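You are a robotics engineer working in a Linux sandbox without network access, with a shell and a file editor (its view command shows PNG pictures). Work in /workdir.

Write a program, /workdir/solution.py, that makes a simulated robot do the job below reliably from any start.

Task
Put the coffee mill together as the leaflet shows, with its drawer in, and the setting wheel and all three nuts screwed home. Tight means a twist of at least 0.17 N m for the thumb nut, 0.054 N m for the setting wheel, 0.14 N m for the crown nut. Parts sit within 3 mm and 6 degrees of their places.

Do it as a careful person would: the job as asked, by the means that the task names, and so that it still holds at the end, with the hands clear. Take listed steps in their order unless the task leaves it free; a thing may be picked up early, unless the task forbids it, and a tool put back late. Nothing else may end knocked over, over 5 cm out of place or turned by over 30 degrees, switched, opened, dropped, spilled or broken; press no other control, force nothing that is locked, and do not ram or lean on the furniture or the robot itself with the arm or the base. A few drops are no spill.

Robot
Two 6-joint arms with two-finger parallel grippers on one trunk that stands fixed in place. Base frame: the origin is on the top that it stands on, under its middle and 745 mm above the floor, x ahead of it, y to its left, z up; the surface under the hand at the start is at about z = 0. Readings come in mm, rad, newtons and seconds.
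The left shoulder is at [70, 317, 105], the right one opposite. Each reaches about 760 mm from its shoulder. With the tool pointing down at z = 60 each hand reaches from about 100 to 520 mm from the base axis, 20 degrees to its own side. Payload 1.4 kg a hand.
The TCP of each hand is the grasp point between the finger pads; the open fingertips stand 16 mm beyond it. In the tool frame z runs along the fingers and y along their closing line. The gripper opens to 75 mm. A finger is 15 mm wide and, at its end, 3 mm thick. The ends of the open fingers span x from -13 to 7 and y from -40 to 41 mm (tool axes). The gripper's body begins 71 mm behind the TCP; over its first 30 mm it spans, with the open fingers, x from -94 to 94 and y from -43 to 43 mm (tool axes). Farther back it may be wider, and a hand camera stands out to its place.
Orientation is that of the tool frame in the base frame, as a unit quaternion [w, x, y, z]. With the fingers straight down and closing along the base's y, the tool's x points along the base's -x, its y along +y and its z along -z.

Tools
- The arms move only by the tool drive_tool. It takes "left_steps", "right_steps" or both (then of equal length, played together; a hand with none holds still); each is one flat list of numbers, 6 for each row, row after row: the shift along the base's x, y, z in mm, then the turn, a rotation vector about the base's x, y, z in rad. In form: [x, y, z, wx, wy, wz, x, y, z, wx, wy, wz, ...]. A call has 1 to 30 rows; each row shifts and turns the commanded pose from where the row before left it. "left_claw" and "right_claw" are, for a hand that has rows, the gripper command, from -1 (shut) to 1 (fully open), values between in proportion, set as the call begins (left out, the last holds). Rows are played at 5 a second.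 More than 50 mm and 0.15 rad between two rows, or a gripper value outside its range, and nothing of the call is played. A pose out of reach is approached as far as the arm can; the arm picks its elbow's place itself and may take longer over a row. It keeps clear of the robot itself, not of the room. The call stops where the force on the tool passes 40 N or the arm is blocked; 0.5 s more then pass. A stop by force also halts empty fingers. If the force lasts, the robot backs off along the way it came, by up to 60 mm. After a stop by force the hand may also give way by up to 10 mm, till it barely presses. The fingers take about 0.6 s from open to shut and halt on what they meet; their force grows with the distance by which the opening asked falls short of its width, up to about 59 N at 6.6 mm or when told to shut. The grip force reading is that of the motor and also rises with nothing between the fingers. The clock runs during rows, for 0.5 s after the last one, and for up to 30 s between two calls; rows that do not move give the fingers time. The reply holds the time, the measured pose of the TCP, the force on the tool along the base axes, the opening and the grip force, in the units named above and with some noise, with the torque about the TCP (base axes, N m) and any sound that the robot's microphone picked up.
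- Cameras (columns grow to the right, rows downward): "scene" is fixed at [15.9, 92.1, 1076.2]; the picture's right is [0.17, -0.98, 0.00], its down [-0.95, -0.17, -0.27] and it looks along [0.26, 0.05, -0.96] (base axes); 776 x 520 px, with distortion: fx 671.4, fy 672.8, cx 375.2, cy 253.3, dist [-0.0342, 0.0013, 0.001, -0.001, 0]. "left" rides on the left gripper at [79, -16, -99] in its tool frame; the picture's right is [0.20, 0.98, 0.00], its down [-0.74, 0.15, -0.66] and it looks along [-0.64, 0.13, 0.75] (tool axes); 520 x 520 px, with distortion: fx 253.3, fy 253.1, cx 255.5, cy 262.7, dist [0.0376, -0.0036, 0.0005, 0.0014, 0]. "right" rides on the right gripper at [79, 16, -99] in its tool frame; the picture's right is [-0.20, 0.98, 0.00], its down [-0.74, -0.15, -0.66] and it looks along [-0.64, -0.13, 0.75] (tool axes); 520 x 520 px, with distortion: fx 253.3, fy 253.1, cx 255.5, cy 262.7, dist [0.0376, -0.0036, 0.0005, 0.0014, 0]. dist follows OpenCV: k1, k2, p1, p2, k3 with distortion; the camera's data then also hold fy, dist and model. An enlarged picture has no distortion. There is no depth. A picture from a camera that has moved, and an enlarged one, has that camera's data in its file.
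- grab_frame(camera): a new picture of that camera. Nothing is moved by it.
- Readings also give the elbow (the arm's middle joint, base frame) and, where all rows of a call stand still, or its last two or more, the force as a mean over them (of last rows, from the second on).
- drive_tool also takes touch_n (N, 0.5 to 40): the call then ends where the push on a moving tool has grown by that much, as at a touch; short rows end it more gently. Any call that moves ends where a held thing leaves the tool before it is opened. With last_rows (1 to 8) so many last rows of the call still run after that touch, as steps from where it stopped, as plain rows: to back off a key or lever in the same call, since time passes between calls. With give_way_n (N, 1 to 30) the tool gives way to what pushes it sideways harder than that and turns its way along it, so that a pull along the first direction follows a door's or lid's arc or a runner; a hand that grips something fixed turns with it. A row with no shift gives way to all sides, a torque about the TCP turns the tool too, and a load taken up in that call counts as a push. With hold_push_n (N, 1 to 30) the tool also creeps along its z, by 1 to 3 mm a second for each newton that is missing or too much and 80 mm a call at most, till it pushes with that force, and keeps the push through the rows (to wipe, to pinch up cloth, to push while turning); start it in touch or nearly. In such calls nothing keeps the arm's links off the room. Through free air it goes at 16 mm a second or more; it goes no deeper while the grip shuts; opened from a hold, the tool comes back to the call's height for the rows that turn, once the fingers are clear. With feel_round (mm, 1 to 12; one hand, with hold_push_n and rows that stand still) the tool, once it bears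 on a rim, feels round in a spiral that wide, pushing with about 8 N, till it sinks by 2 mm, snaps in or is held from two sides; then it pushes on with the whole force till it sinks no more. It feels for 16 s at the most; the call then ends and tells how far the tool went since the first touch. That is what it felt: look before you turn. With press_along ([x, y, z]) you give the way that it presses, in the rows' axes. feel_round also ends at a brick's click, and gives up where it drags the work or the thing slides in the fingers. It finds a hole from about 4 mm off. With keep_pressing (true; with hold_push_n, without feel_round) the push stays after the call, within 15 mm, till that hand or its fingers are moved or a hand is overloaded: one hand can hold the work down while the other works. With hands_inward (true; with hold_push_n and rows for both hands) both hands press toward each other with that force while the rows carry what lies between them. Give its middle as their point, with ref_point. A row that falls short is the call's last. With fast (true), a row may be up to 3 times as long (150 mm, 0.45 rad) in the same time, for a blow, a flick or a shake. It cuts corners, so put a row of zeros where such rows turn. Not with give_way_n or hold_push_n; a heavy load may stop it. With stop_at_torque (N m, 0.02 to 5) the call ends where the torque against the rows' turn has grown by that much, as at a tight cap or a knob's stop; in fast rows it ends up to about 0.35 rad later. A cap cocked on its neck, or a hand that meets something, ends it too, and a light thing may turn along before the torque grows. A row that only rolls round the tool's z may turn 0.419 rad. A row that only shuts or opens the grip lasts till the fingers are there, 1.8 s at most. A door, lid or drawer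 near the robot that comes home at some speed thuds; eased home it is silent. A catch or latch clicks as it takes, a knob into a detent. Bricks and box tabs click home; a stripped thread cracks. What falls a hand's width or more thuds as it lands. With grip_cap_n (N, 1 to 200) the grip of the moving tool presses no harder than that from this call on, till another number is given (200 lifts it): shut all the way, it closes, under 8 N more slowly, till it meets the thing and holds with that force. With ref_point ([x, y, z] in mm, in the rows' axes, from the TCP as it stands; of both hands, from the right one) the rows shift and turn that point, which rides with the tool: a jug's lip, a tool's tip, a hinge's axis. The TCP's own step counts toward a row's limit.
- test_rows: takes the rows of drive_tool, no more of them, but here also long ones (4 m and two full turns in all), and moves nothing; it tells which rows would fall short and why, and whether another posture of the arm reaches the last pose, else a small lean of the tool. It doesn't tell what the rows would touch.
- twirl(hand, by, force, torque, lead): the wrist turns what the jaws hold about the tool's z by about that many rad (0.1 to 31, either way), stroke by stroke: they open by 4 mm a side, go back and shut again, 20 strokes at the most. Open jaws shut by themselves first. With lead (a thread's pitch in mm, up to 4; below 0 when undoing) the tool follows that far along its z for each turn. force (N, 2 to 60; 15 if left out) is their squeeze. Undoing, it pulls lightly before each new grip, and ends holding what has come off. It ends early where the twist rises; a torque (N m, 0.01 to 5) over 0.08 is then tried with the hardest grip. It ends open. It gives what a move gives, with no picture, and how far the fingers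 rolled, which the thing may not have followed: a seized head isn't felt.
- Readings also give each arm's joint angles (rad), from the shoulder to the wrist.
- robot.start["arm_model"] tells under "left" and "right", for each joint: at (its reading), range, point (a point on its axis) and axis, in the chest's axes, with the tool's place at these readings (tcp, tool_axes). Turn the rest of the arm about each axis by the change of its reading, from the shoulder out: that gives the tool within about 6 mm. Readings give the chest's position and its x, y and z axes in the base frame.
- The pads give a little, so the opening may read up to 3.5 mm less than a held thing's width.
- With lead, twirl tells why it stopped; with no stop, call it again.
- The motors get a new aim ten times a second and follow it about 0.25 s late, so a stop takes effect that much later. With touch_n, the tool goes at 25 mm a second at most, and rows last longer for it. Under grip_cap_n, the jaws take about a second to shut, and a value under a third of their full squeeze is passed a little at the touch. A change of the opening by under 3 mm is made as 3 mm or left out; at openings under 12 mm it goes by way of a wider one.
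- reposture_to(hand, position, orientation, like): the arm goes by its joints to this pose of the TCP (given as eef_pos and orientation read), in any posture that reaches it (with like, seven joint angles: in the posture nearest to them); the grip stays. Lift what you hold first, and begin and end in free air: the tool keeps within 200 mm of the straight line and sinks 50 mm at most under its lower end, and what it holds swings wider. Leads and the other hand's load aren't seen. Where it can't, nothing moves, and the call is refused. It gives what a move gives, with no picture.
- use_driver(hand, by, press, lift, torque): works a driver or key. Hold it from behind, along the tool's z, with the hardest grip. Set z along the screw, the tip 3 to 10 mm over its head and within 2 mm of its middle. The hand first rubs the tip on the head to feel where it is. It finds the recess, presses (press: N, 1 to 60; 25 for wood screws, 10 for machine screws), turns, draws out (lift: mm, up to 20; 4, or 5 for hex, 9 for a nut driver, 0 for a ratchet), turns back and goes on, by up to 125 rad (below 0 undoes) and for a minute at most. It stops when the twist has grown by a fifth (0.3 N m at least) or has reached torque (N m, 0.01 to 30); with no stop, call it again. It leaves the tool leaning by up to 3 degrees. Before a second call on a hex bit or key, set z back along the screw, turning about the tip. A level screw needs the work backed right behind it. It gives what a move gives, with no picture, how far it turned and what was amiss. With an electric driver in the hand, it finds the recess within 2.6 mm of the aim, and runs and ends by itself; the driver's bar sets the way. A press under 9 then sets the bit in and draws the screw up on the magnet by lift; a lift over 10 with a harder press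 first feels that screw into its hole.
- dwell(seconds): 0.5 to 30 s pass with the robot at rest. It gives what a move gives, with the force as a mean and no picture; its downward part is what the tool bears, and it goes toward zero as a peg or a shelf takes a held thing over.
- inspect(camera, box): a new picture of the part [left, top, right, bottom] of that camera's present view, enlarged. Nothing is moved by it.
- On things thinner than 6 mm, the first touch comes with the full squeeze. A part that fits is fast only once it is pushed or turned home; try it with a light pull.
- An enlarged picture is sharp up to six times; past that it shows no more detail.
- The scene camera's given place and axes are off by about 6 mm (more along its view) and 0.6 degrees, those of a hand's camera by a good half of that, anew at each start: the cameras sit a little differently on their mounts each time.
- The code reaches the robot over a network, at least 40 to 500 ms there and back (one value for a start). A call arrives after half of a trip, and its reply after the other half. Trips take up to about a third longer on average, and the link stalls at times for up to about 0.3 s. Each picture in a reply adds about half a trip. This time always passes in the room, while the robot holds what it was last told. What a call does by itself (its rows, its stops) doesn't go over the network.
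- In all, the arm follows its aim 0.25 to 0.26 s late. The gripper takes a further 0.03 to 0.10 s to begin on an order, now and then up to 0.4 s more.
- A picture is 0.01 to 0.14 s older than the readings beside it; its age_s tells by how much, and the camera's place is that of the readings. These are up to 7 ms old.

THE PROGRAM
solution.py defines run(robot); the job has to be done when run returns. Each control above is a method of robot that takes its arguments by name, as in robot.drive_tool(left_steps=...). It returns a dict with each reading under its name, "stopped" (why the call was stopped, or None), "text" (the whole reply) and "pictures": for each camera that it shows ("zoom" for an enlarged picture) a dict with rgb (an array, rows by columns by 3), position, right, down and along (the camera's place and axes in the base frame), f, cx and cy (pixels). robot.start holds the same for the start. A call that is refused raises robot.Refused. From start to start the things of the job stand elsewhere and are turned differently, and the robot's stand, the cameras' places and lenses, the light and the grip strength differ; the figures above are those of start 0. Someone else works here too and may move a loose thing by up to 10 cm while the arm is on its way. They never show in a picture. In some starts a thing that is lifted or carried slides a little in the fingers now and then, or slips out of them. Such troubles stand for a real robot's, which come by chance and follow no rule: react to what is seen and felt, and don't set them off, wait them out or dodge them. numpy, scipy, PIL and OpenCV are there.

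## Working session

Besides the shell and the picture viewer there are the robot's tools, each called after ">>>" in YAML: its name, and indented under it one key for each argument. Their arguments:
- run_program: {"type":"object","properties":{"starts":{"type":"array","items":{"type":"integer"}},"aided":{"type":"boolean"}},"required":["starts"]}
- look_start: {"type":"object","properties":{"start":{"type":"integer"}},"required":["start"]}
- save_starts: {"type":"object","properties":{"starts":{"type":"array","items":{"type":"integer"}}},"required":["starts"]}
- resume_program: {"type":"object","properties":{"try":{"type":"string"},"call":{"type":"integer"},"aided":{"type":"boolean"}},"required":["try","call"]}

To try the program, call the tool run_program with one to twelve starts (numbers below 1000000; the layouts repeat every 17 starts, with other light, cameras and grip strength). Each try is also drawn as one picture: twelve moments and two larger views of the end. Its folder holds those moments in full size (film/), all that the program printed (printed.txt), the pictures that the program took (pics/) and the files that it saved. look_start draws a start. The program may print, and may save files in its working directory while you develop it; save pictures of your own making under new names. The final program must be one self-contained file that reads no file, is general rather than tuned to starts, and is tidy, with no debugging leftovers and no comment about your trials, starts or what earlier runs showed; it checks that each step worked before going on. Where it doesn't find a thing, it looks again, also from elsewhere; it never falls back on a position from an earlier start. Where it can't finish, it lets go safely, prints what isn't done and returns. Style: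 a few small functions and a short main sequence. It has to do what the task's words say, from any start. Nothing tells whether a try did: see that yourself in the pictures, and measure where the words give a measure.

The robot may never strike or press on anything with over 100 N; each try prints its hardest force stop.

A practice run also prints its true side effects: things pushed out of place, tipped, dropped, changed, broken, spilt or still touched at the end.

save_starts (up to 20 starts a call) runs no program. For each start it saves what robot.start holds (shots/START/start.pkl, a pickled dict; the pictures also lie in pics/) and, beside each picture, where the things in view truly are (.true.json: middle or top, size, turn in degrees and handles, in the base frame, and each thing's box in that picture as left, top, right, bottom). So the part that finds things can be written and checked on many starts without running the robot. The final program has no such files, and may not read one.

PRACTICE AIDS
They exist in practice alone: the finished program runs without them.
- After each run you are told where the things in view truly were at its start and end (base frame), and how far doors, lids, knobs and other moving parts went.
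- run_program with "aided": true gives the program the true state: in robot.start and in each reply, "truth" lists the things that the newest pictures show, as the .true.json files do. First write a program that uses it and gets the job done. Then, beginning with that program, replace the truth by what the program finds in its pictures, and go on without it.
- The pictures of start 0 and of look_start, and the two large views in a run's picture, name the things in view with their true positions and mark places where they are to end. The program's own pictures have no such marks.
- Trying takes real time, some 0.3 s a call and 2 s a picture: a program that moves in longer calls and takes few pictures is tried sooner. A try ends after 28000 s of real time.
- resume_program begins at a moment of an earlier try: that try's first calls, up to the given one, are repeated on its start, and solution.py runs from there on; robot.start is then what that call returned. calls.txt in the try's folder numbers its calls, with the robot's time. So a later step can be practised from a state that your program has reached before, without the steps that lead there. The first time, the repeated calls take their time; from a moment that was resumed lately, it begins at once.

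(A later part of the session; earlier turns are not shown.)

```bash
cd /workdir && cat src/d_arm.py src/e_calibration.py
```

```text
# ---------------------------------------------------------------- the robot

JOINTS = [0, 1, 3, 4, 5, 6]
DOWN = (0, 0, -1)
FULL_OPENING = 75
# How far back and out a hand can lean near the table (degrees).
LEANS = -46, 51
# A joint rests short of its aim by its friction. Backing each joint off by this much and coming back always leaves
# it short on the same side, so that small corrections are followed.
BACK_OFF = np.radians([1.0, 1.5, 1.5, 1.6, 1.5, 1.5])


class Trouble(Exception):
    """A step didn't work."""


class Lost(Trouble):
    """A thing wasn't seen anywhere on the table."""


class Link:
    """The robot with its latest readings."""

    def __init__(self, robot):
        self.robot, self.readings = robot, robot.start

    def drive(self, **arguments):
        try:
            self.readings = self.robot.drive_tool(**arguments)
        except self.robot.Refused as refusal:
            raise Trouble(f"a move was refused ({refusal})") from None
        return self.readings["stopped"]


class Arm:
    """An arm's kinematics and moves. Poses and joints are the true ones, as far as `offsets` and `base` tell."""

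    def __init__(self, link, side):
        self.link, self.side = link, side
        model, chest = link.readings["arm_model"][side], np.array(link.readings["chest position"])
        self.rest, self.limits, points, axes = (np.array(model[key])[JOINTS] for key in ("at", "range", "point", "axis"))
        self.foot = points[0, :2] + chest[:2]
        lift = chest - [*self.foot, 0]
        self.points, self.axes = points + lift, axes / norm(axes)[:, None]
        self.tool = frame(model["tool_axes"], model["tcp"] + lift)
        self.offsets, self.base = np.zeros(6), at(*self.foot)
        self.aimed = self.joints()

    def reading(self, name):
        return np.array(self.link.readings[f"{self.side}_{name}"])

    def chain(self, joints, base=None):
        """The tool's pose, the joints' axes and a point on each."""
        pose, axes, points = self.base if base is None else base, [], []
        for axis, point, angle in zip(self.axes, self.points, joints - self.rest):
            axes.append(pose[:3, :3] @ axis)
            points.append(apply(pose, point))
            step = turn(axis * angle)
            step[:3, 3] = point - step[:3, :3] @ point
            pose = pose @ step
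        return pose @ self.tool, np.array(axes), np.array(points)

    def forward(self, joints, base=None):
        """The tool's pose and how it moves with each joint."""
        pose, axes, points = self.chain(joints, base)
        return pose, np.vstack([np.cross(axes, pose[:3, 3] - points).T, axes.T])

    def skeleton(self, joints):
        """The centres of balls, about 55 mm in radius, that hold the arm and its hand."""
        pose, _, points = self.chain(joints)
        hand = [(-5, 0, -20), (-44, 0, -80), (-44, 0, -150), (20, 0, -90), (75, 0, -105)]
        return np.vstack([*np.linspace(points[1:3], points[2:4], 5), points[4], apply(pose, hand)])

    def solve(self, pose, joints=None, margin=0.03):
        """The joints that give a pose and keep a margin from their limits, or None."""
        if joints is None:
            bearing = self.bearing(pose)
            swing, spin = self.axes[0, 2] * np.radians([bearing, wrap(bearing - heading_of(pose))])
            joints = np.array([swing, 0.3, 1.5, 1.2, 1.57, spin])
        weights = np.array([1, 1, 1, 200, 200, 200])
        for _ in range(30):
            reached, slopes = self.forward(joints)
            miss, slopes = gap(reached, pose) * weights, slopes * weights[:, None]
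            if abs(miss).max() < 0.02:
                room = np.minimum(joints - self.offsets - self.limits[:, 0], self.limits[:, 1] - joints + self.offsets)
                return joints if room.min() > margin and joints[2] > 0.25 else None
            step = np.linalg.solve(slopes.T @ slopes + 20 * np.eye(6), slopes.T @ miss)
            joints = joints + step * min(1, 0.5 / abs(step).max())
        return None

    def bearing(self, pose):
        return np.degrees(np.arctan2(*(pose[:2, 3] - self.foot)[::-1]))

    def distance(self, pose):
        return norm(pose[:2, 3] - self.foot)

    def spin(self, pose):
        return abs(wrap(heading_of(pose) - self.bearing(pose)))

    def reaches(self, *poses):
        """Whether the arm can take the poses with its camera clear of its foot."""
        cameras = [pose @ at(100, 0, -95) for pose in poses]
        return (all(self.distance(camera) > 85 or camera[2, 3] > 190 for camera in cameras)
                and all(self.spin(pose) < 105 and 140 < self.distance(pose) < 620 for pose in poses)
                and all(self.solve(pose, margin=0.06) is not None for pose in poses))

    def gets_down_to(self, pose, above):
        """Whether the arm can come down onto a pose from so far above it, clear of the trunk and not behind it."""
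        if not self.reaches(pose, at(z=above) @ pose):
            return False
        x, y, _ = self.skeleton(self.solve(pose)).T
        return np.hypot(x, y).min() > 80 and not any((x < 0) & (abs(y) < 200))

    def joints(self):
        pose = at(*self.reading("eef_pos"))
        pose[:3, :3] = Rotation.from_quat(np.roll(self.reading("orientation"), -1)).as_matrix()
        rough = self.reading("joint angles")[JOINTS]
        reached, slopes = self.forward(rough, at(*self.foot))
        slopes, miss = np.vstack([slopes[:3] / 0.1, np.eye(6) / 0.001]), np.r_[gap(reached, pose)[:3] / 0.1, np.zeros(6)]
        return rough + np.linalg.lstsq(slopes, miss, rcond=None)[0] + self.offsets

    def pose(self):
        return self.forward(self.joints())[0]

    def as_read(self, joints):
        return self.forward(joints - self.offsets, at(*self.foot))[0]

    def opening(self):
        return float(self.reading("grip_width"))

    def follow(self, waypoints, stride=45, fast=False, opening=None, onward=False, **options):
        """Goes through joint waypoints, from where it is or onward from its last aim. Returns why it was stopped, or None."""
        joints = self.aimed if onward else self.joints()
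        poses, most = [self.as_read(joints)], 0.42 if fast else 0.14
        for waypoint in waypoints:
            for count in range(1, 200):
                leg = [self.as_read(between) for between in np.linspace(joints, waypoint, count + 1)]
                rows = np.array([gap(*pair) for pair in zip(leg, leg[1:])])
                if norm(rows[:, :3]).max() <= stride and norm(rows[:, 3:]).max() <= most:
                    break
            poses, joints = poses + leg[1:], waypoint
        rows = np.array([gap(*pair) for pair in zip(poses, poses[1:])])
        if opening is not None:
            options[f"{self.side}_claw"] = float(np.clip(2 * opening / FULL_OPENING - 1, -1, 1))
        if fast:
            options["fast"] = True
        for first in range(0, len(rows), 30):
            if stopped := self.link.drive(**{f"{self.side}_steps": rows[first:first + 30].ravel().tolist()}, **options):
                self.aimed = self.joints()
                return stopped
        self.aimed = joints
        return None

    def path(self, *poses):
        """The joint waypoints of poses that follow on one another."""
        waypoints = [self.joints()]
        for pose in poses:
            waypoints.append(self.solve(pose, waypoints[-1], margin=-0.02))
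            if waypoints[-1] is None:
                raise Trouble(f"the {self.side} hand doesn't reach")
        return waypoints[1:]

    def backed_off(self, joints, way=DOWN):
        """Waypoints that come onto the joints as they would when the tool goes a way."""
        rates = np.linalg.solve(self.forward(joints)[1], np.r_[way, 0, 0, 0])
        back = np.clip(joints + np.where(rates > 3e-4, -1, 1) * BACK_OFF, *(self.limits.T + self.offsets))
        return [back, back, joints]

    def aim(self, pose, way=DOWN, tolerance=1.0, tip=np.eye(4)):
        """Comes onto a pose, again and again, till a tip in the tool's frame is right to a tolerance across a way."""
        for gain in (1, 0.7, 0.5, 0.4, 0.4, 0.4, 0.4, 0.4):
            start = self.pose()
            self.follow(self.backed_off(self.path(nudge(start, gain * gap(start, pose)))[0], way))
            miss = gap(pose @ tip, self.pose() @ tip)[:3]
            if norm(np.cross(miss, way)) < tolerance and abs(miss @ way) < 3:
                break

    def glide(self, pose, **options):
        """Goes straight to a pose."""
        start = self.pose()
        step = gap(start, pose)
        count = int(max(norm(step[:3]) / 20, norm(step[3:]) / 0.14)) + 1
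        return self.follow(self.path(*[nudge(start, step * (k + 1) / count) for k in range(count)]), **options)

    def land(self, pose, force=np.inf):
        """Comes down onto a pose, with more pushes where the joints stick short of it, up to a force."""
        for _ in range(4):
            miss = gap(pose, self.pose())
            if (miss[2] > 0.7 or norm(miss[:2]) > 2) and self.reading("force")[2] < force:
                self.glide(pose)

    def shift(self, x=0, y=0, z=0, **options):
        return self.glide(at(x, y, z) @ self.pose(), **options)

    def raised(self, joints, lift):
        """The joints for the tool lifted by so much; it leans and draws in where it has to."""
        pose = self.forward(joints)[0]
        outward = at(yaw=self.bearing(pose))[:3, :3]
        for lean in range(0, 45, 3):
            inward = min(lean / 30, 1) * (np.clip(self.distance(pose), 150, 440) - self.distance(pose))
            lifted = nudge(pose, np.r_[outward @ [inward, 0, lift], outward @ [0, np.radians(-lean), 0]])
            if (found := self.solve(lifted, joints, margin=0.05)) is not None:
                return found
        return joints

    def over(self, pose, lift):
        """A pose lifted by so much, as the arm can."""
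        joints = self.solve(pose, margin=-0.2)
        if joints is None:
            raise Trouble(f"the {self.side} hand doesn't reach")
        return self.forward(self.raised(joints, lift))[0]

    def rise(self, lift):
        self.follow([self.raised(self.joints(), height) for height in np.linspace(0, lift, int(lift / 25) + 2)[1:]])

    def route(self, pose, relief, load=np.zeros((0, 3)), way=DOWN):
        """The waypoints to a pose, as low as the things in the way allow; load holds the points of a held part."""
        start, end = self.joints(), self.solve(pose, margin=0.0)
        if end is None:
            raise Trouble(f"the {self.side} hand doesn't reach")
        steps = np.linspace(start, end, int(abs((end - start) * [14, 10, 10, 6, 6, 5]).max()) + 2)
        outline, poses = np.vstack([hand_points(self.opening()), load]), [self.forward(joints)[0] for joints in steps]
        heights = np.array([pose[2, 3] + max(relief.depth(apply(pose, outline)) + 25, 0) for pose in poses])
        for order in (heights, heights[::-1]):
            order[1:] = np.maximum(order[1:], order[:-1])
        waypoints = [self.raised(joints, height - pose[2, 3]) for joints, pose, height in zip(steps, poses, heights)]
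        return waypoints + self.backed_off(end, way)

    def travel(self, waypoints, **options):
        stopped = self.follow(waypoints, **options)
        if stopped or norm(gap(self.pose(), self.forward(self.aimed)[0])[:3]) > 35:
            raise Trouble(f"the {self.side} hand was stopped: {stopped or 'it fell short'}")

    def grip(self, opening, **options):
        self.follow([self.joints()], opening=opening, **options)
        return self.opening()

    def meshes(self):
        pose = self.pose()
        return [fingers(self.opening()).moved(pose), PALM.moved(pose)]


class Camera:
    """A camera on an arm, or a fixed one. `mount` corrects its given pose."""

    def __init__(self, link, name, arm=None):
        self.link, self.name, self.arm = link, name, arm
        self.picture = link.readings["pictures"][name]
        self.given = inv(self.carrier()) @ self.pose_of(self.picture)
        self.mount = np.eye(4)

    @staticmethod
    def pose_of(picture):
        return frame([picture[axis] for axis in ("right", "down", "along")], picture["position"])

    def carrier(self):
        return self.arm.pose() if self.arm else np.eye(4)

    def pose(self):
        return self.carrier() @ self.given @ self.mount

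    def look(self, points=None, margin=10, least=0):
        """An enlarged picture of the points and so many mm round them, or of the whole view."""
        size = np.array(self.picture["rgb"].shape[1::-1])
        middle, half = size / 2, size / 2
        if points is not None:
            local = apply(inv(self.pose()), points)
            local[:, 2] = np.maximum(local[:, 2], 20)
            pixels = self.picture["f"] * local[:, :2] / local[:, 2:] + [self.picture["cx"], self.picture["cy"]]
            low, high = np.clip([pixels.min(0), pixels.max(0)], 0, size)
            scale = self.picture["f"] / local[:, 2].mean()
            needed = np.maximum((high - low) / 2 + margin * scale, least / 2 * scale)
            half = half * np.clip((needed / half).max(), 1 / 6, 1)
            middle = np.clip((low + high) / 2, half, size - half)
        return self.enlarge(middle, half)

    def enlarge(self, middle, half):
        picture = self.link.robot.inspect(camera=self.name, box=[*map(float, middle - half), *map(float, middle + half)])
        return View(picture["pictures"]["zoom"], self.pose())


# ---------------------------------------------------------------- calibration

# How far off the given figures may be: an arm's joints, its base and its camera; a landmark.
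ARM_DOUBT = [0.03, 0.02, 0.02, 0.04, 0.04, 0.05] + [8, 8, 5, 0.015, 0.02, 1e-4] + [3, 3, 5, 0.006, 0.006, 0.006]
LANDMARK_DOUBT = [30, 30, 0.2]


class Calibration:
    """Finds the errors of the arms and their cameras from sightings of things that stand on the table."""

    def __init__(self, cameras, landmarks):
        self.cameras, self.landmarks = cameras, landmarks
        self.doubt = np.array(ARM_DOUBT * len(cameras) + LANDMARK_DOUBT * len(landmarks))
        self.sightings = []

    def add(self, camera, view, landmark, found):
        """Takes in a fit; without a landmark it is one of the camera's own fingers."""
        joints = camera.arm.joints() - camera.arm.offsets
        self.sightings.append((camera, joints, inv(view.pose) @ found.pose, landmark, found.firmness))
        for _ in range(3):
            self.improve()

    def terms(self, camera, joints, relative, landmark, firmness):
        """A sighting's miss and how it depends on the unknowns, both weighted."""
        carrier, swing = camera.arm.forward(joints + camera.arm.offsets)
        eye = carrier @ camera.given @ camera.mount
        seen = eye @ relative
        point, first = seen[:3, 3], 18 * self.cameras.index(camera)
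        slopes = np.zeros((6, len(self.doubt)))
        slopes[:, first + 12:first + 18] = twist_at(eye[:3, :3], eye[:3, 3], point)
        spread = np.linalg.inv(firmness) + np.diag(np.repeat([0.15, 0.001], 3) ** 2)
        if landmark:
            slopes[[0, 1, 5], 18 * len(self.cameras) + 3 * self.landmarks.index(landmark) + np.arange(3)] = -1
            swing = twist_at(np.eye(3), carrier[:3, 3], point) @ swing
            slopes[:, first:first + 12] = np.c_[swing, twist_at(np.eye(3), camera.arm.base[:3, 3], point)]
            spread += swing @ swing.T * np.radians(0.1) ** 2
        weights = np.linalg.inv(np.linalg.cholesky(spread))
        return weights @ gap(seen, landmark.pose if landmark else carrier), weights @ slopes

    def improve(self):
        misses, slopes = map(np.array, zip(*(self.terms(*sighting) for sighting in self.sightings)))
        state = np.zeros(len(self.doubt))
        for row, camera in zip(state[:18 * len(self.cameras)].reshape(-1, 18), self.cameras):
            row[:] = np.r_[camera.arm.offsets, gap(at(*camera.arm.foot), camera.arm.base), gap(np.eye(4), camera.mount)]
        trust = np.ones(len(misses))
        for _ in range(6):
            trusted = (slopes * trust[:, None, None]).reshape(-1, len(state))
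            step = np.linalg.solve(trusted.T @ slopes.reshape(-1, len(state)) + np.diag(self.doubt ** -2),
                                   trusted.T @ misses.ravel() - state / self.doubt ** 2)
            self.misses = norm(misses - slopes @ step)
            trust = 1 / (1 + (self.misses / 4) ** 2)
        for row, camera in zip(step[:18 * len(self.cameras)].reshape(-1, 18), self.cameras):
            camera.mount = camera.mount @ nudge(np.eye(4), row[12:])
            camera.arm.offsets, camera.arm.base = camera.arm.offsets + row[:6], nudge(camera.arm.base, row[6:12])
        for (x, y, yaw), landmark in zip(step[18 * len(self.cameras):].reshape(-1, 3), self.landmarks):
            if landmark.pose is not None:
                landmark.pose = nudge(landmark.pose, np.array([x, y, 0, 0, 0, yaw]))
```

```bash
cd /workdir && cat src/f_parts.py src/g_bench.py src/h_lookout.py
```

```text
# ---------------------------------------------------------------- the job

class Grip:
    """How a kind of part is taken.

    point: where the fingertips take it; width: their opening there, below 0 where they are spread inside it;
    headings: those the tool may have in the part's frame; leans: those of the tool, the best first;
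    drop: how far over its place it is let go; lane: the heading in the box's frame that keeps the fingers off the
    studs, and its leeway; wall: the radius and the slant of a round wall that is pinched, and how far that turns it.
    """

    def __init__(self, point, width, headings=range(0, 360, ROUND), leans=(15, 20, 25), drop=1, lane=(0, 90), wall=(0, 0, 0)):
        self.point, self.width, self.headings, self.leans = point, width, headings, leans
        self.drop, self.lane, self.wall = drop, lane, wall
        loose = max(width + 10, wall[1])
        self.open, self.loose, self.shut = (min(loose + 6, FULL_OPENING), loose, 0) if width > 0 else (12, 20, 8 - width)

    def fits(self, opening):
        """Whether the fingers' opening tells that they hold the part."""
        return abs(opening - abs(self.width) + 1.5) < min(abs(self.width) / 2, 3.5)

    def hold(self, heading, lean):
        """The tool's pose in the frame of the part."""
        spot = at(*self.point, heading) @ at(0, self.wall[0], 0.06 * min(abs(lean), 25)) @ roll(-self.wall[1])
        return spot @ pointing(0, 0, 0, 0, lean) @ inv(FINGERTIPS)

    def keeps_lane(self, tool):
        return abs(wrap(heading_of(tool) - self.lane[0], 180)) <= self.lane[1]


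FINGERTIPS = at(1.5, 0, 10.7)
GRIPS = {"box": Grip((0, 0, 57), -30, (90, 270), (0, 10, 20)),
         "drawer": Grip((0, -22, 19), 18, (90,), (25, 15)),
         "seat": Grip((0, 0, 4.5), 62, (0, 180), (10, 20), 6),
         "ring": Grip((0, 0, 14), 52, leans=(12, 18), drop=-0.3, lane=(0, 16)),
         "spindle": Grip((0, 0, 46), 10, lane=(90, 45)),
         "hopper": Grip((0, 0, 23), 5, drop=0.3, lane=(0, 20), wall=(35.4, 26.5, 4)),
         "pillar": Grip((0, 0, 40), 14, drop=12),
         "bridge": Grip((0, 0, 3), 20, (0, 180), (15, 20, 25, 30, 35)),
         "nut": Grip((0, 0, 8), 25, leans=(20, 25), drop=5.5),
         "washer": Grip((0, 0, 2.5), 22, (75, 90, 105, 255, 270, 285), drop=6),
         "wheel": Grip((0, 0, 6.5), 34, leans=(20, 25), drop=5),
         "crank": Grip((0, 0, 5), 20, (0, 180), (20, 25, 30)),
         "crown": Grip((0, 0, 8.5), 21, leans=(20, 25), drop=6)}
SQUARE = Grip((0, 0, 149.5), 7, (0, 90, 180, 270))
KNOB = Grip((76.2, 0, 27), 24)
DRAWER_WALL = Grip((37.9, 50, 20), 4, (90, 270), (10, 20))
DRAWER_PUSH = Grip((0, -31, 19), 0, leans=(15, 25, 5))

# lead: mm a turn. push: how far (mm) the hand leans on the part as it runs down, which keeps the spindle from turning
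# along; press: the same in newtons for tightening. It is tight when it resists with a twist (N m) over some steps
# (degrees).
Thread = namedtuple("Thread", "lead push press twist steps step")


class Part:
    """A thing on the table, at `pose`, or on the mill, at `place` in the box's frame.

    home: where it belongs there; entries: the heights at which it may catch on its way; mate: what it is centred on;
    origin: where it was taken from; rests: the ways in which it can lie on the table, upright first.
    """

    def __init__(self, name, kind, home=None, entries=(), mate=None, thread=None):
        self.name, self.kind, self.mesh, self.grip = name, kind, MESHES[kind], GRIPS.get(kind)
        self.symmetry = SYMMETRY.get(kind, ROUND)
        self.home, self.entries, self.mate, self.thread = home, entries, mate, thread
        self.pose = self.place = self.origin = None
        self.rests = [at(z=-apply(tumble, self.mesh.points)[:, 2].min()) @ tumble for tumble in [at(), *TUMBLES.get(kind, [])]]

    def turned(self, pose):
        """The poses in which the part looks the same as in a pose."""
        return [pose @ at(yaw=yaw) for yaw in range(0, 360, self.symmetry)]

    def rest_at(self, pose):
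        """The way of lying that is nearest to a pose."""
        if tilt_of(pose) < 45:
            return self.rests[0]
        return max((way for rest in self.rests for way in self.turned(rest)), key=lambda way: way[2, :3] @ pose[2, :3])

    def symmetry_at(self, rest):
        return 360 if 45 < tilt_of(rest) < 175 else self.symmetry

    def grip_at(self, pose):
        """How the part is taken where it lies. A fallen one is gripped across, at any lean, the steepest first."""
        if tilt_of(pose) < 45:
            return self.grip
        grip = KNOB if self.kind == "crank" else self.grip
        slopes = {heading: abs((pose @ at(yaw=heading))[2, 1]) for heading in range(0, 360, ROUND)}
        return Grip(np.subtract(grip.point, (0, 0, 1.5)), grip.width,
                    [heading for heading in slopes if slopes[heading] < min(slopes.values()) + 0.05],
                    sorted(range(-175, 181, 5), key=lambda lean: abs(abs(lean) - tilt_of(pose))))

    def levels(self):
        """The heights at which it can rest: on the table, on a board or on its props."""
        return [0] if self.home is None else [0, 8, 22 if self.kind == "spindle" else 16]

    def is_home(self, place):
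        return norm(gap(self.home, place)[:3]) < 2.5 and tilt_of(place) < 5

    def settle(self, seen):
        """Takes note of where the part sits on the mill; what its seat fixes is known better than it is seen."""
        if not self.thread and not self.is_home(seen):
            self.place = seen
            return
        off = gap(self.home, seen @ at(z=70 * (self.kind == "spindle")))[:2]
        play = 1.5 if self.mate or self.kind == "drawer" else 0.7 if self.kind == "seat" else 0.3
        x, y = self.home[:2, 3] + off * min(1, play / (norm(off) + 1e-9))
        self.place = at(x, y, (seen if self.thread else self.home)[2, 3], yaw_of(seen))

    def over(self, place):
        """Where the part is lined up before it goes to a place."""
        return at(0, -112, 3) @ place if self.kind == "drawer" else at(z=self.entries[0] + 5 - place[2, 3]) @ place


def parts_in_order():
    seat = Part("burr seat", "seat", at(z=62), [137.5, 122, 70])
    ring = Part("burr ring", "ring", at(z=67), [71, 69], seat)
    spindle = Part("spindle", "spindle", at(z=69), [77], seat)
    wheel = Part("setting wheel", "wheel", at(z=127.7), [162, 151.5, 142.4], spindle, Thread(1.5, 10, 24, 0.11, 3, 12))
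    crank = Part("crank", "crank", at(z=142.4), [162, 151.5], wheel)
    return [Part("drawer", "drawer", at(0, -60, 10)), seat, ring, spindle,
            Part("hopper", "hopper", at(z=81), [88, 84], ring),
            Part("first pillar", "pillar", at(-50, 0, 67), [137.5, 122]),
            Part("second pillar", "pillar", at(50, 0, 67), [137.5, 122]),
            Part("bridge", "bridge", at(z=117.7), [162, 151.5, 142.4, 137.5, 122], spindle),
            Part("first thumb nut", "nut", at(-50, 0, 123.7), [137.5], thread=Thread(1, 0, 0, 0.3, 2, 3)),
            Part("second thumb nut", "nut", at(50, 0, 123.7), [137.5], thread=Thread(1, 0, 0, 0.3, 2, 3)),
            Part("thrust washer", "washer", at(z=123.7), [162, 151.5, 142.4], spindle),
            wheel, crank,
            Part("crown nut", "crown", at(z=151.4), [162], crank, Thread(1, 10, 0, 0.36, 2, 4))]


# ---------------------------------------------------------------- moving among the things

class Bench:
    """The robot and what it knows of the things on the table. `holder` is the arm that holds a part, the `load`,
    by a `grip`; `hold` is its tool's pose in that part's frame."""

    def __init__(self, robot):
        self.link = Link(robot)
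        self.arms = [Arm(self.link, side) for side in ("left", "right")]
        self.cameras = {arm: Camera(self.link, arm.side, arm) for arm in self.arms}
        self.scene = Camera(self.link, "scene")
        self.box, self.parts = Part("box", "box"), parts_in_order()
        self.drawer, self.crank = self.parts[0], self.parts[-2]
        self.boards = [Part("first board", "board"), Part("second board", "board")]
        self.fixtures = [TRUNK]
        self.holder = self.load = self.grip = self.hold = None
        self.skew = np.eye(4)

    def mill(self, *but):
        return sum((part.mesh.moved(part.place) for part in self.parts if part.place is not None and part not in but),
                   self.box.mesh)

    def mesh_of(self, thing):
        return self.mill() if thing is self.box else thing.mesh

    def hands(self):
        return [mesh for arm in self.arms for mesh in arm.meshes()]

    def things(self, *but):
        """The meshes of the mill and the loose parts where they stand, but for some."""
        return [(self.mill(*but) if thing is self.box else thing.mesh).moved(thing.pose)
                for thing in [*self.parts, self.box] if thing.pose is not None and thing not in but]

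    def others(self, *but):
        return self.hands() + self.things(*but)

    def relief(self, margin, *but):
        """The things in the way. Where parts are yet to be found, all counts as tall as the tallest part."""
        if any(board.pose is None for board in self.boards):
            ground = [block(*TABLE[0], *TABLE[1], 0, 120)]
        else:
            tall = 107 * (sum(part.pose is None and part.place is None for part in self.parts) > 1)
            ground = [board.mesh.moved(at(z=tall) @ board.pose) for board in self.boards]
        return Relief([*self.fixtures, *self.things(*but), *ground], margin)

    def other(self, arm):
        return self.arms[arm is self.arms[0]]

    def nearest(self, pose):
        return min(self.arms, key=lambda arm: arm.distance(pose))

    def nearest_free(self, pose):
        return self.other(self.holder) if self.holder else self.nearest(pose)

    def is_clear(self, arm, waypoints):
        """Whether an arm keeps clear of the other one and of the trunk."""
        body = self.other(arm).skeleton(self.other(arm).joints())
        balls = np.vstack([arm.skeleton(joints) for joints in waypoints])
        return norm(balls[:, None] - body).min() > 135 and norm(balls[:, :2]).min() > 100

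    def route(self, arm, pose, way=DOWN):
        if arm is self.holder:
            return arm.route(pose, self.relief(21, self.load), apply(inv(self.hold), self.load.mesh.points), way)
        return arm.route(pose, self.relief(21, *[self.load] * bool(self.holder)))

    def move(self, arm, pose, way=DOWN, opening=None):
        """Takes a hand to a pose; an empty one also to an opening. The other hand makes room."""
        waypoints = self.route(arm, pose, way)
        if not self.is_clear(arm, waypoints):
            self.withdraw(self.other(arm))
        arm.travel(waypoints, opening=None if arm is self.holder else opening)

    def withdraw(self, arm, bearing=30):
        """Takes a hand to its own side."""
        stand = at(*arm.foot, 0, np.sign(arm.foot[1]) * bearing) @ pointing(240, 0, 175, 0, 20)
        arm.travel(self.route(arm, stand), opening=None if arm is self.holder else FULL_OPENING)

    def park(self):
        for arm in self.arms:
            self.withdraw(arm, 95)

    def overlook(self, arm, spot, spin=0, lean=15, height=200, opening=FULL_OPENING):
        """Takes a hand to where its camera looks down on a spot, or as near to that as it can. Returns the camera."""
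        bearing, ahead = arm.bearing(spot), height * np.tan(np.radians(0.7 * lean + 10))
        wished = at(*spot[:2, 3], height, bearing + spin) @ pointing(-ahead, 0, 0, 0, lean)
        easy = at(*arm.foot, 0, np.clip(bearing, -75, 75)) @ pointing(250, 0, 170, spin, 25)
        stands = (nudge(wished, gap(wished, easy) * share) for share in np.linspace(0, 1, 21))
        stand = next((stand for stand in stands if arm.distance(stand) < 450 and arm.reaches(stand)), easy)
        lift = self.relief(20).depth(apply(stand, hand_points(opening))) + 15
        self.move(arm, arm.over(stand, max(lift, 0)), opening=opening)
        return self.cameras[arm]


# ---------------------------------------------------------------- finding the things

class Lookout(Bench):
    def survey(self):
        """Finds the leaflet, the box, the boards and the parts, and the robot's own errors on the way."""
        self.park()
        self.fixtures += self.find_leaflet(self.scene.look())
        self.find([self.box])
        calibration = Calibration(list(self.cameras.values()), [self.box, *self.boards])
        for arm in self.arms:
            for opening, *stand in ((62, 0, 12, 190), (30, 60, 20, 185), (62, 0, 45, 200), (62, -60, 15, 175)):
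                camera = self.overlook(arm, self.box.pose, *stand, opening)
                if stand[0] >= 0:
                    self.gauge_fingers(calibration, camera)
                self.gauge(calibration, camera, self.box)
            self.withdraw(arm, 95)
        self.find(self.boards)
        for board in self.boards:
            view = self.overlook(self.nearest(board.pose), board.pose).look()
            same, turned = (self.locate(view, board, [board.pose @ at(yaw=yaw)], 35) for yaw in (0, 90))
            if (found := turned if turned.support > same.support + 0.1 else same).support > 0.55:
                board.pose = found.pose
        for arm in self.arms:
            near, far = sorted(self.boards, key=lambda board: arm.distance(board.pose))
            for board, *stand in ((far, 0, 20, 150), (far, 40, 5, 120), (near, 55, 12, 160), (near, 0, 12, 185),
                                  (near, -55, 22, 160), (near, 0, 0, 130)):
                self.gauge(calibration, self.overlook(arm, board.pose, *stand), board)
        self.find(self.parts, [board.pose for board in self.boards])

    def find_leaflet(self, view):
        """The leaflet's stand, from the near edge of the largest white patch; nothing if it isn't seen."""
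        pixels = np.moveaxis(np.mgrid[:view.size[1], :view.size[0]][::-1], 0, -1)
        whiteness = view.rgb.min(2) * (view.on_plane(pixels, 0)[..., 0] > 330)
        paper = cv2.morphologyEx(np.uint8(whiteness > 0.55 * np.percentile(whiteness, 99)), cv2.MORPH_CLOSE, np.ones((5, 5)))
        patch = max(cv2.findContours(paper, cv2.RETR_EXTERNAL, cv2.CHAIN_APPROX_SIMPLE)[0], key=cv2.contourArea)
        corners = view.on_plane(cv2.approxPolyDP(cv2.convexHull(patch), 4, True)[:, 0], 0)
        sides = [side for side in np.stack([corners, np.roll(corners, 1, 0)], 1) if abs(side[0, 1] - side[1, 1]) > 150]
        if not sides:
            return []
        right, left = sorted(min(sides, key=lambda side: side[:, 0].sum()), key=lambda corner: corner[1])
        width = norm(left - right)
        hidden = max(420 - width, 0)
        stand = solid(*[outline(0.4 * z, 250, -hidden, width + hidden, z, 0) for z in (0, 20, 45, 80, 120, 170, 220, 280)])
        return [stand.moved(at(*right, np.degrees(np.arctan2(right[0] - left[0], left[1] - right[1]))))]

    def gauge_fingers(self, calibration, camera):
        """Tells the calibration where a camera sees its own fingers."""
        pose, mesh = camera.arm.pose(), fingers(camera.arm.opening())
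        view = camera.look(apply(pose, [[0, -42, 25], [0, 42, 25], [0, 0, -25]]), 14)
        starts = [slide(view, mesh, at(*view.pose[:3, 2] * depth) @ pose, 7) for depth in (0, -6, 6, -12, 12)]
        found = best_of(fit([view], [Guess(mesh, start, [5, 5, 5, 1, 1, 1])], [PALM.moved(pose)], (16, 8, 4, 3))
                        for start in starts)
        if found.support > 0.6:
            calibration.add(camera, view, None, found)

    def gauge(self, calibration, camera, landmark):
        """Tells the calibration where a camera sees the box or a board."""
        view, others = camera.look(apply(landmark.pose, landmark.mesh.points), 35), self.others(landmark)
        if landmark is self.box:
            start, slack = swivel(view, landmark.mesh, landmark.pose, others), [15, 15, 15, 5, 5, 5]
        else:
            start, slack = slide(view, landmark.mesh, landmark.pose, 30, others, np.eye(4), (-2, 0, 2)), [6, 6, 4, 1.2, 1.2, 2]
        found = fit([view], [Guess(landmark.mesh, start, slack)], others, (18, 10, 5, 3, 3))
        if found.support > 0.55:
            calibration.add(camera, view, landmark, found)

    def lookouts(self, spots):
        """Takes the hands from stand to stand, and gives the cameras to look with: first over some spots, then the
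        fixed one, then all over the table."""
        for spin in (0, -50, 50) if spots else ():
            yield list({self.overlook(self.nearest_free(spot), spot, spin) for spot in spots})
        self.park()
        yield [self.scene]
        near = spots[0] if spots else at(330, 0)
        sweep = [at(x, y) for x in (200, 400) for y in range(-480, 561, 130)]
        for count, spot in enumerate(sorted(sweep, key=lambda spot: norm(gap(spot, near)[:2]))):
            yield [self.overlook(self.nearest_free(spot), spot), self.scene][:1 + count % 2]

    def find(self, things, spots=(), fallen=False):
        """Finds things anew; they may have fallen over."""
        for cameras in self.lookouts(spots):
            views = [(camera, camera.look()) for camera in cameras]
            things = [thing for thing in things if not self.identify(thing, views, thing.rests if fallen else [at()])]
            if not things:
                return
        raise Lost(f"the {things[0].name} can't be found")

    def candidates(self, thing, views, rests, covers):
        """The few likeliest places of a thing in some cameras' views, as (camera, pose)."""
        mesh, tint, places, chosen = self.mesh_of(thing), TINTS[thing.kind], [], []
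        for (camera, view), rest in product(views, rests):
            for score, pose in search(view, mesh, tint, at(z=np.mean(thing.levels())) @ rest, thing.symmetry_at(rest), covers):
                places.append((score * likeness(view.tint_of(mesh.moved(pose), covers), tint) ** 0.5, camera, pose))
        for score, camera, pose in sorted(places, key=lambda place: -place[0]):
            if score > 0.1 and all(camera is not other or norm(apply(pose, mesh.middle()) - apply(old, mesh.middle())) > 12
                                   for other, old in chosen):
                chosen.append((camera, pose))
        return chosen[:4]

    def ways_near(self, thing, pose, rest):
        """Poses in which a thing lies in a way, about where it is in a pose. Round parts are turned as their board is."""
        middle = self.mesh_of(thing).middle()
        spot, yaw = apply(pose, middle)[:2], yaw_of(pose @ inv(thing.rest_at(pose)))
        if thing.symmetry_at(rest) == ROUND:
            yaw = yaw_of(min(self.boards, key=lambda board: norm(board.pose[:2, 3] - spot)).pose)
        centred = at(*-apply(rest, middle)[:2], np.mean(thing.levels())) @ rest
        return [at(*spot, 0, yaw + more) @ centred for more in range(0, thing.symmetry_at(rest), 30 if tilt_of(rest) else 90)]

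    def identify(self, thing, views, rests):
        """Looks closely at the likeliest places of a thing in some cameras' views. Returns whether it is found."""
        mesh, taken = self.mesh_of(thing), [Relief(self.fixtures, 15), Relief([TRUNK, *self.things(thing)], 0)]
        twins = [twin.mesh.moved(twin.pose) for twin in self.boards + self.parts
                 if twin.kind == thing.kind and twin is not thing and twin.pose is not None]
        covers, best = self.others(thing) + twins, (0.55, None)
        for camera, pose in self.candidates(thing, views, rests, covers):
            view = camera.look(apply(pose, mesh.points), 20)
            guess = max((self.locate(view, thing, self.ways_near(thing, pose, rest), 20) for rest in rests),
                        key=lambda guess: (guess.support - 0.5) * guess.seen)
            found = mesh.moved(guess.pose)
            is_new = all(norm((twin.middle() - found.middle())[:2]) > np.ptp(mesh.points[:, 0]) / 2 + 5 for twin in twins)
            is_free = thing not in self.parts or all(np.mean(relief.under(found.points) > found.points[:, 2] + 1) < 0.5
                                                     for relief in taken)
            is_plain = guess.seen > max(60, len(view.contour(found)[0]) / 2)
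            if is_new and is_free and is_plain and likeness(view.tint_of(found, covers), TINTS[thing.kind]) > 0.4:
                best = max(best, (guess.support, guess.pose), key=lambda pair: pair[0])
            if best[0] > 0.7:
                break
        if best[1] is not None:
            thing.pose = best[1]
        return best[1] is not None

    def locate(self, view, thing, poses, reach):
        """Fits a thing to a picture, near one of some poses. A part may also lie higher, lower or tilted."""
        rest, is_part = thing.rest_at(poses[0]), thing in self.parts
        mesh, others, is_round = self.mesh_of(thing).moved(rest), self.others(thing), thing.symmetry_at(rest) == ROUND
        yaws, spin = [0] if is_round or reach < 10 else np.arange(-2, 3) * reach / 5, 0.1 if is_round else 6

        def sought(poses, tilt):
            starts = (slide(view, mesh, pose, reach, others, np.eye(4), yaws) for pose in poses)
            return best_of(fit([view], [Guess(mesh, start, [8, 8, 8, tilt, tilt, spin])], others, (12, 6, 4, 3))
                           for start in starts)

        guess = sought([pose @ inv(rest) for pose in poses], 2)
        if is_part and guess.support < 0.62:
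            changes = [at(z=-8), at(z=8), roll(13), roll(-13), pitch(13), pitch(-13)]
            guess = best_of([guess, sought([upright(guess.pose) @ change for change in changes], 6)])
        eye, (*_, height) = view.pose[:3, 3], guess.pose[:3, 3]
        level = min(thing.levels(), key=lambda level: abs(level - height))
        flat = at(*eye + (guess.pose[:3, 3] - eye) * (level - eye[2]) / (height - eye[2]), yaw_of(guess.pose))
        resting = fit([view], [Guess(mesh, flat, [5, 5, 0.8, 0.1, 0.1, spin])], others, (6, 3))
        if resting.support > guess.support - 0.1:
            guess, flat = resting, upright(resting.pose)
        if guess is resting or not is_part:
            guess.pose = flat
        guess.pose = guess.pose @ rest
        return guess

    def sight(self, arm, thing, reach=20):
        """Looks at a thing that stands about where it is thought to be."""
        for reach in (reach, 45):
            view = self.cameras[arm].look(apply(thing.pose, self.mesh_of(thing).points), reach + 5)
            if thing is self.box and self.crank.place is not None:
                self.follow_crank(view)
            guess = self.locate(view, thing, [thing.pose], reach)
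            if guess.support > 0.55:
                thing.pose = guess.pose
                return
        raise Trouble(f"the {thing.name} isn't where it was")

    def follow_crank(self, view):
        """Finds how the crank is turned on the mill."""
        mesh, pose, others = self.crank.mesh, self.box.pose @ self.crank.place, self.others(self.crank)
        for yaws, least in (([0], 60), (range(0, 360, 4), 90)):
            start = slide(view, mesh, pose, 3, others, np.eye(4), yaws)
            guess = fit([view], [Guess(mesh, start, [1.5, 1.5, 1, 0.5, 0.5, 5])], others, (12, 6, 4, 3))
            if guess.support > 0.55 and guess.seen > least:
                self.crank.place = at(*self.crank.place[:3, 3], yaw_of(inv(self.box.pose) @ guess.pose))
                return
```

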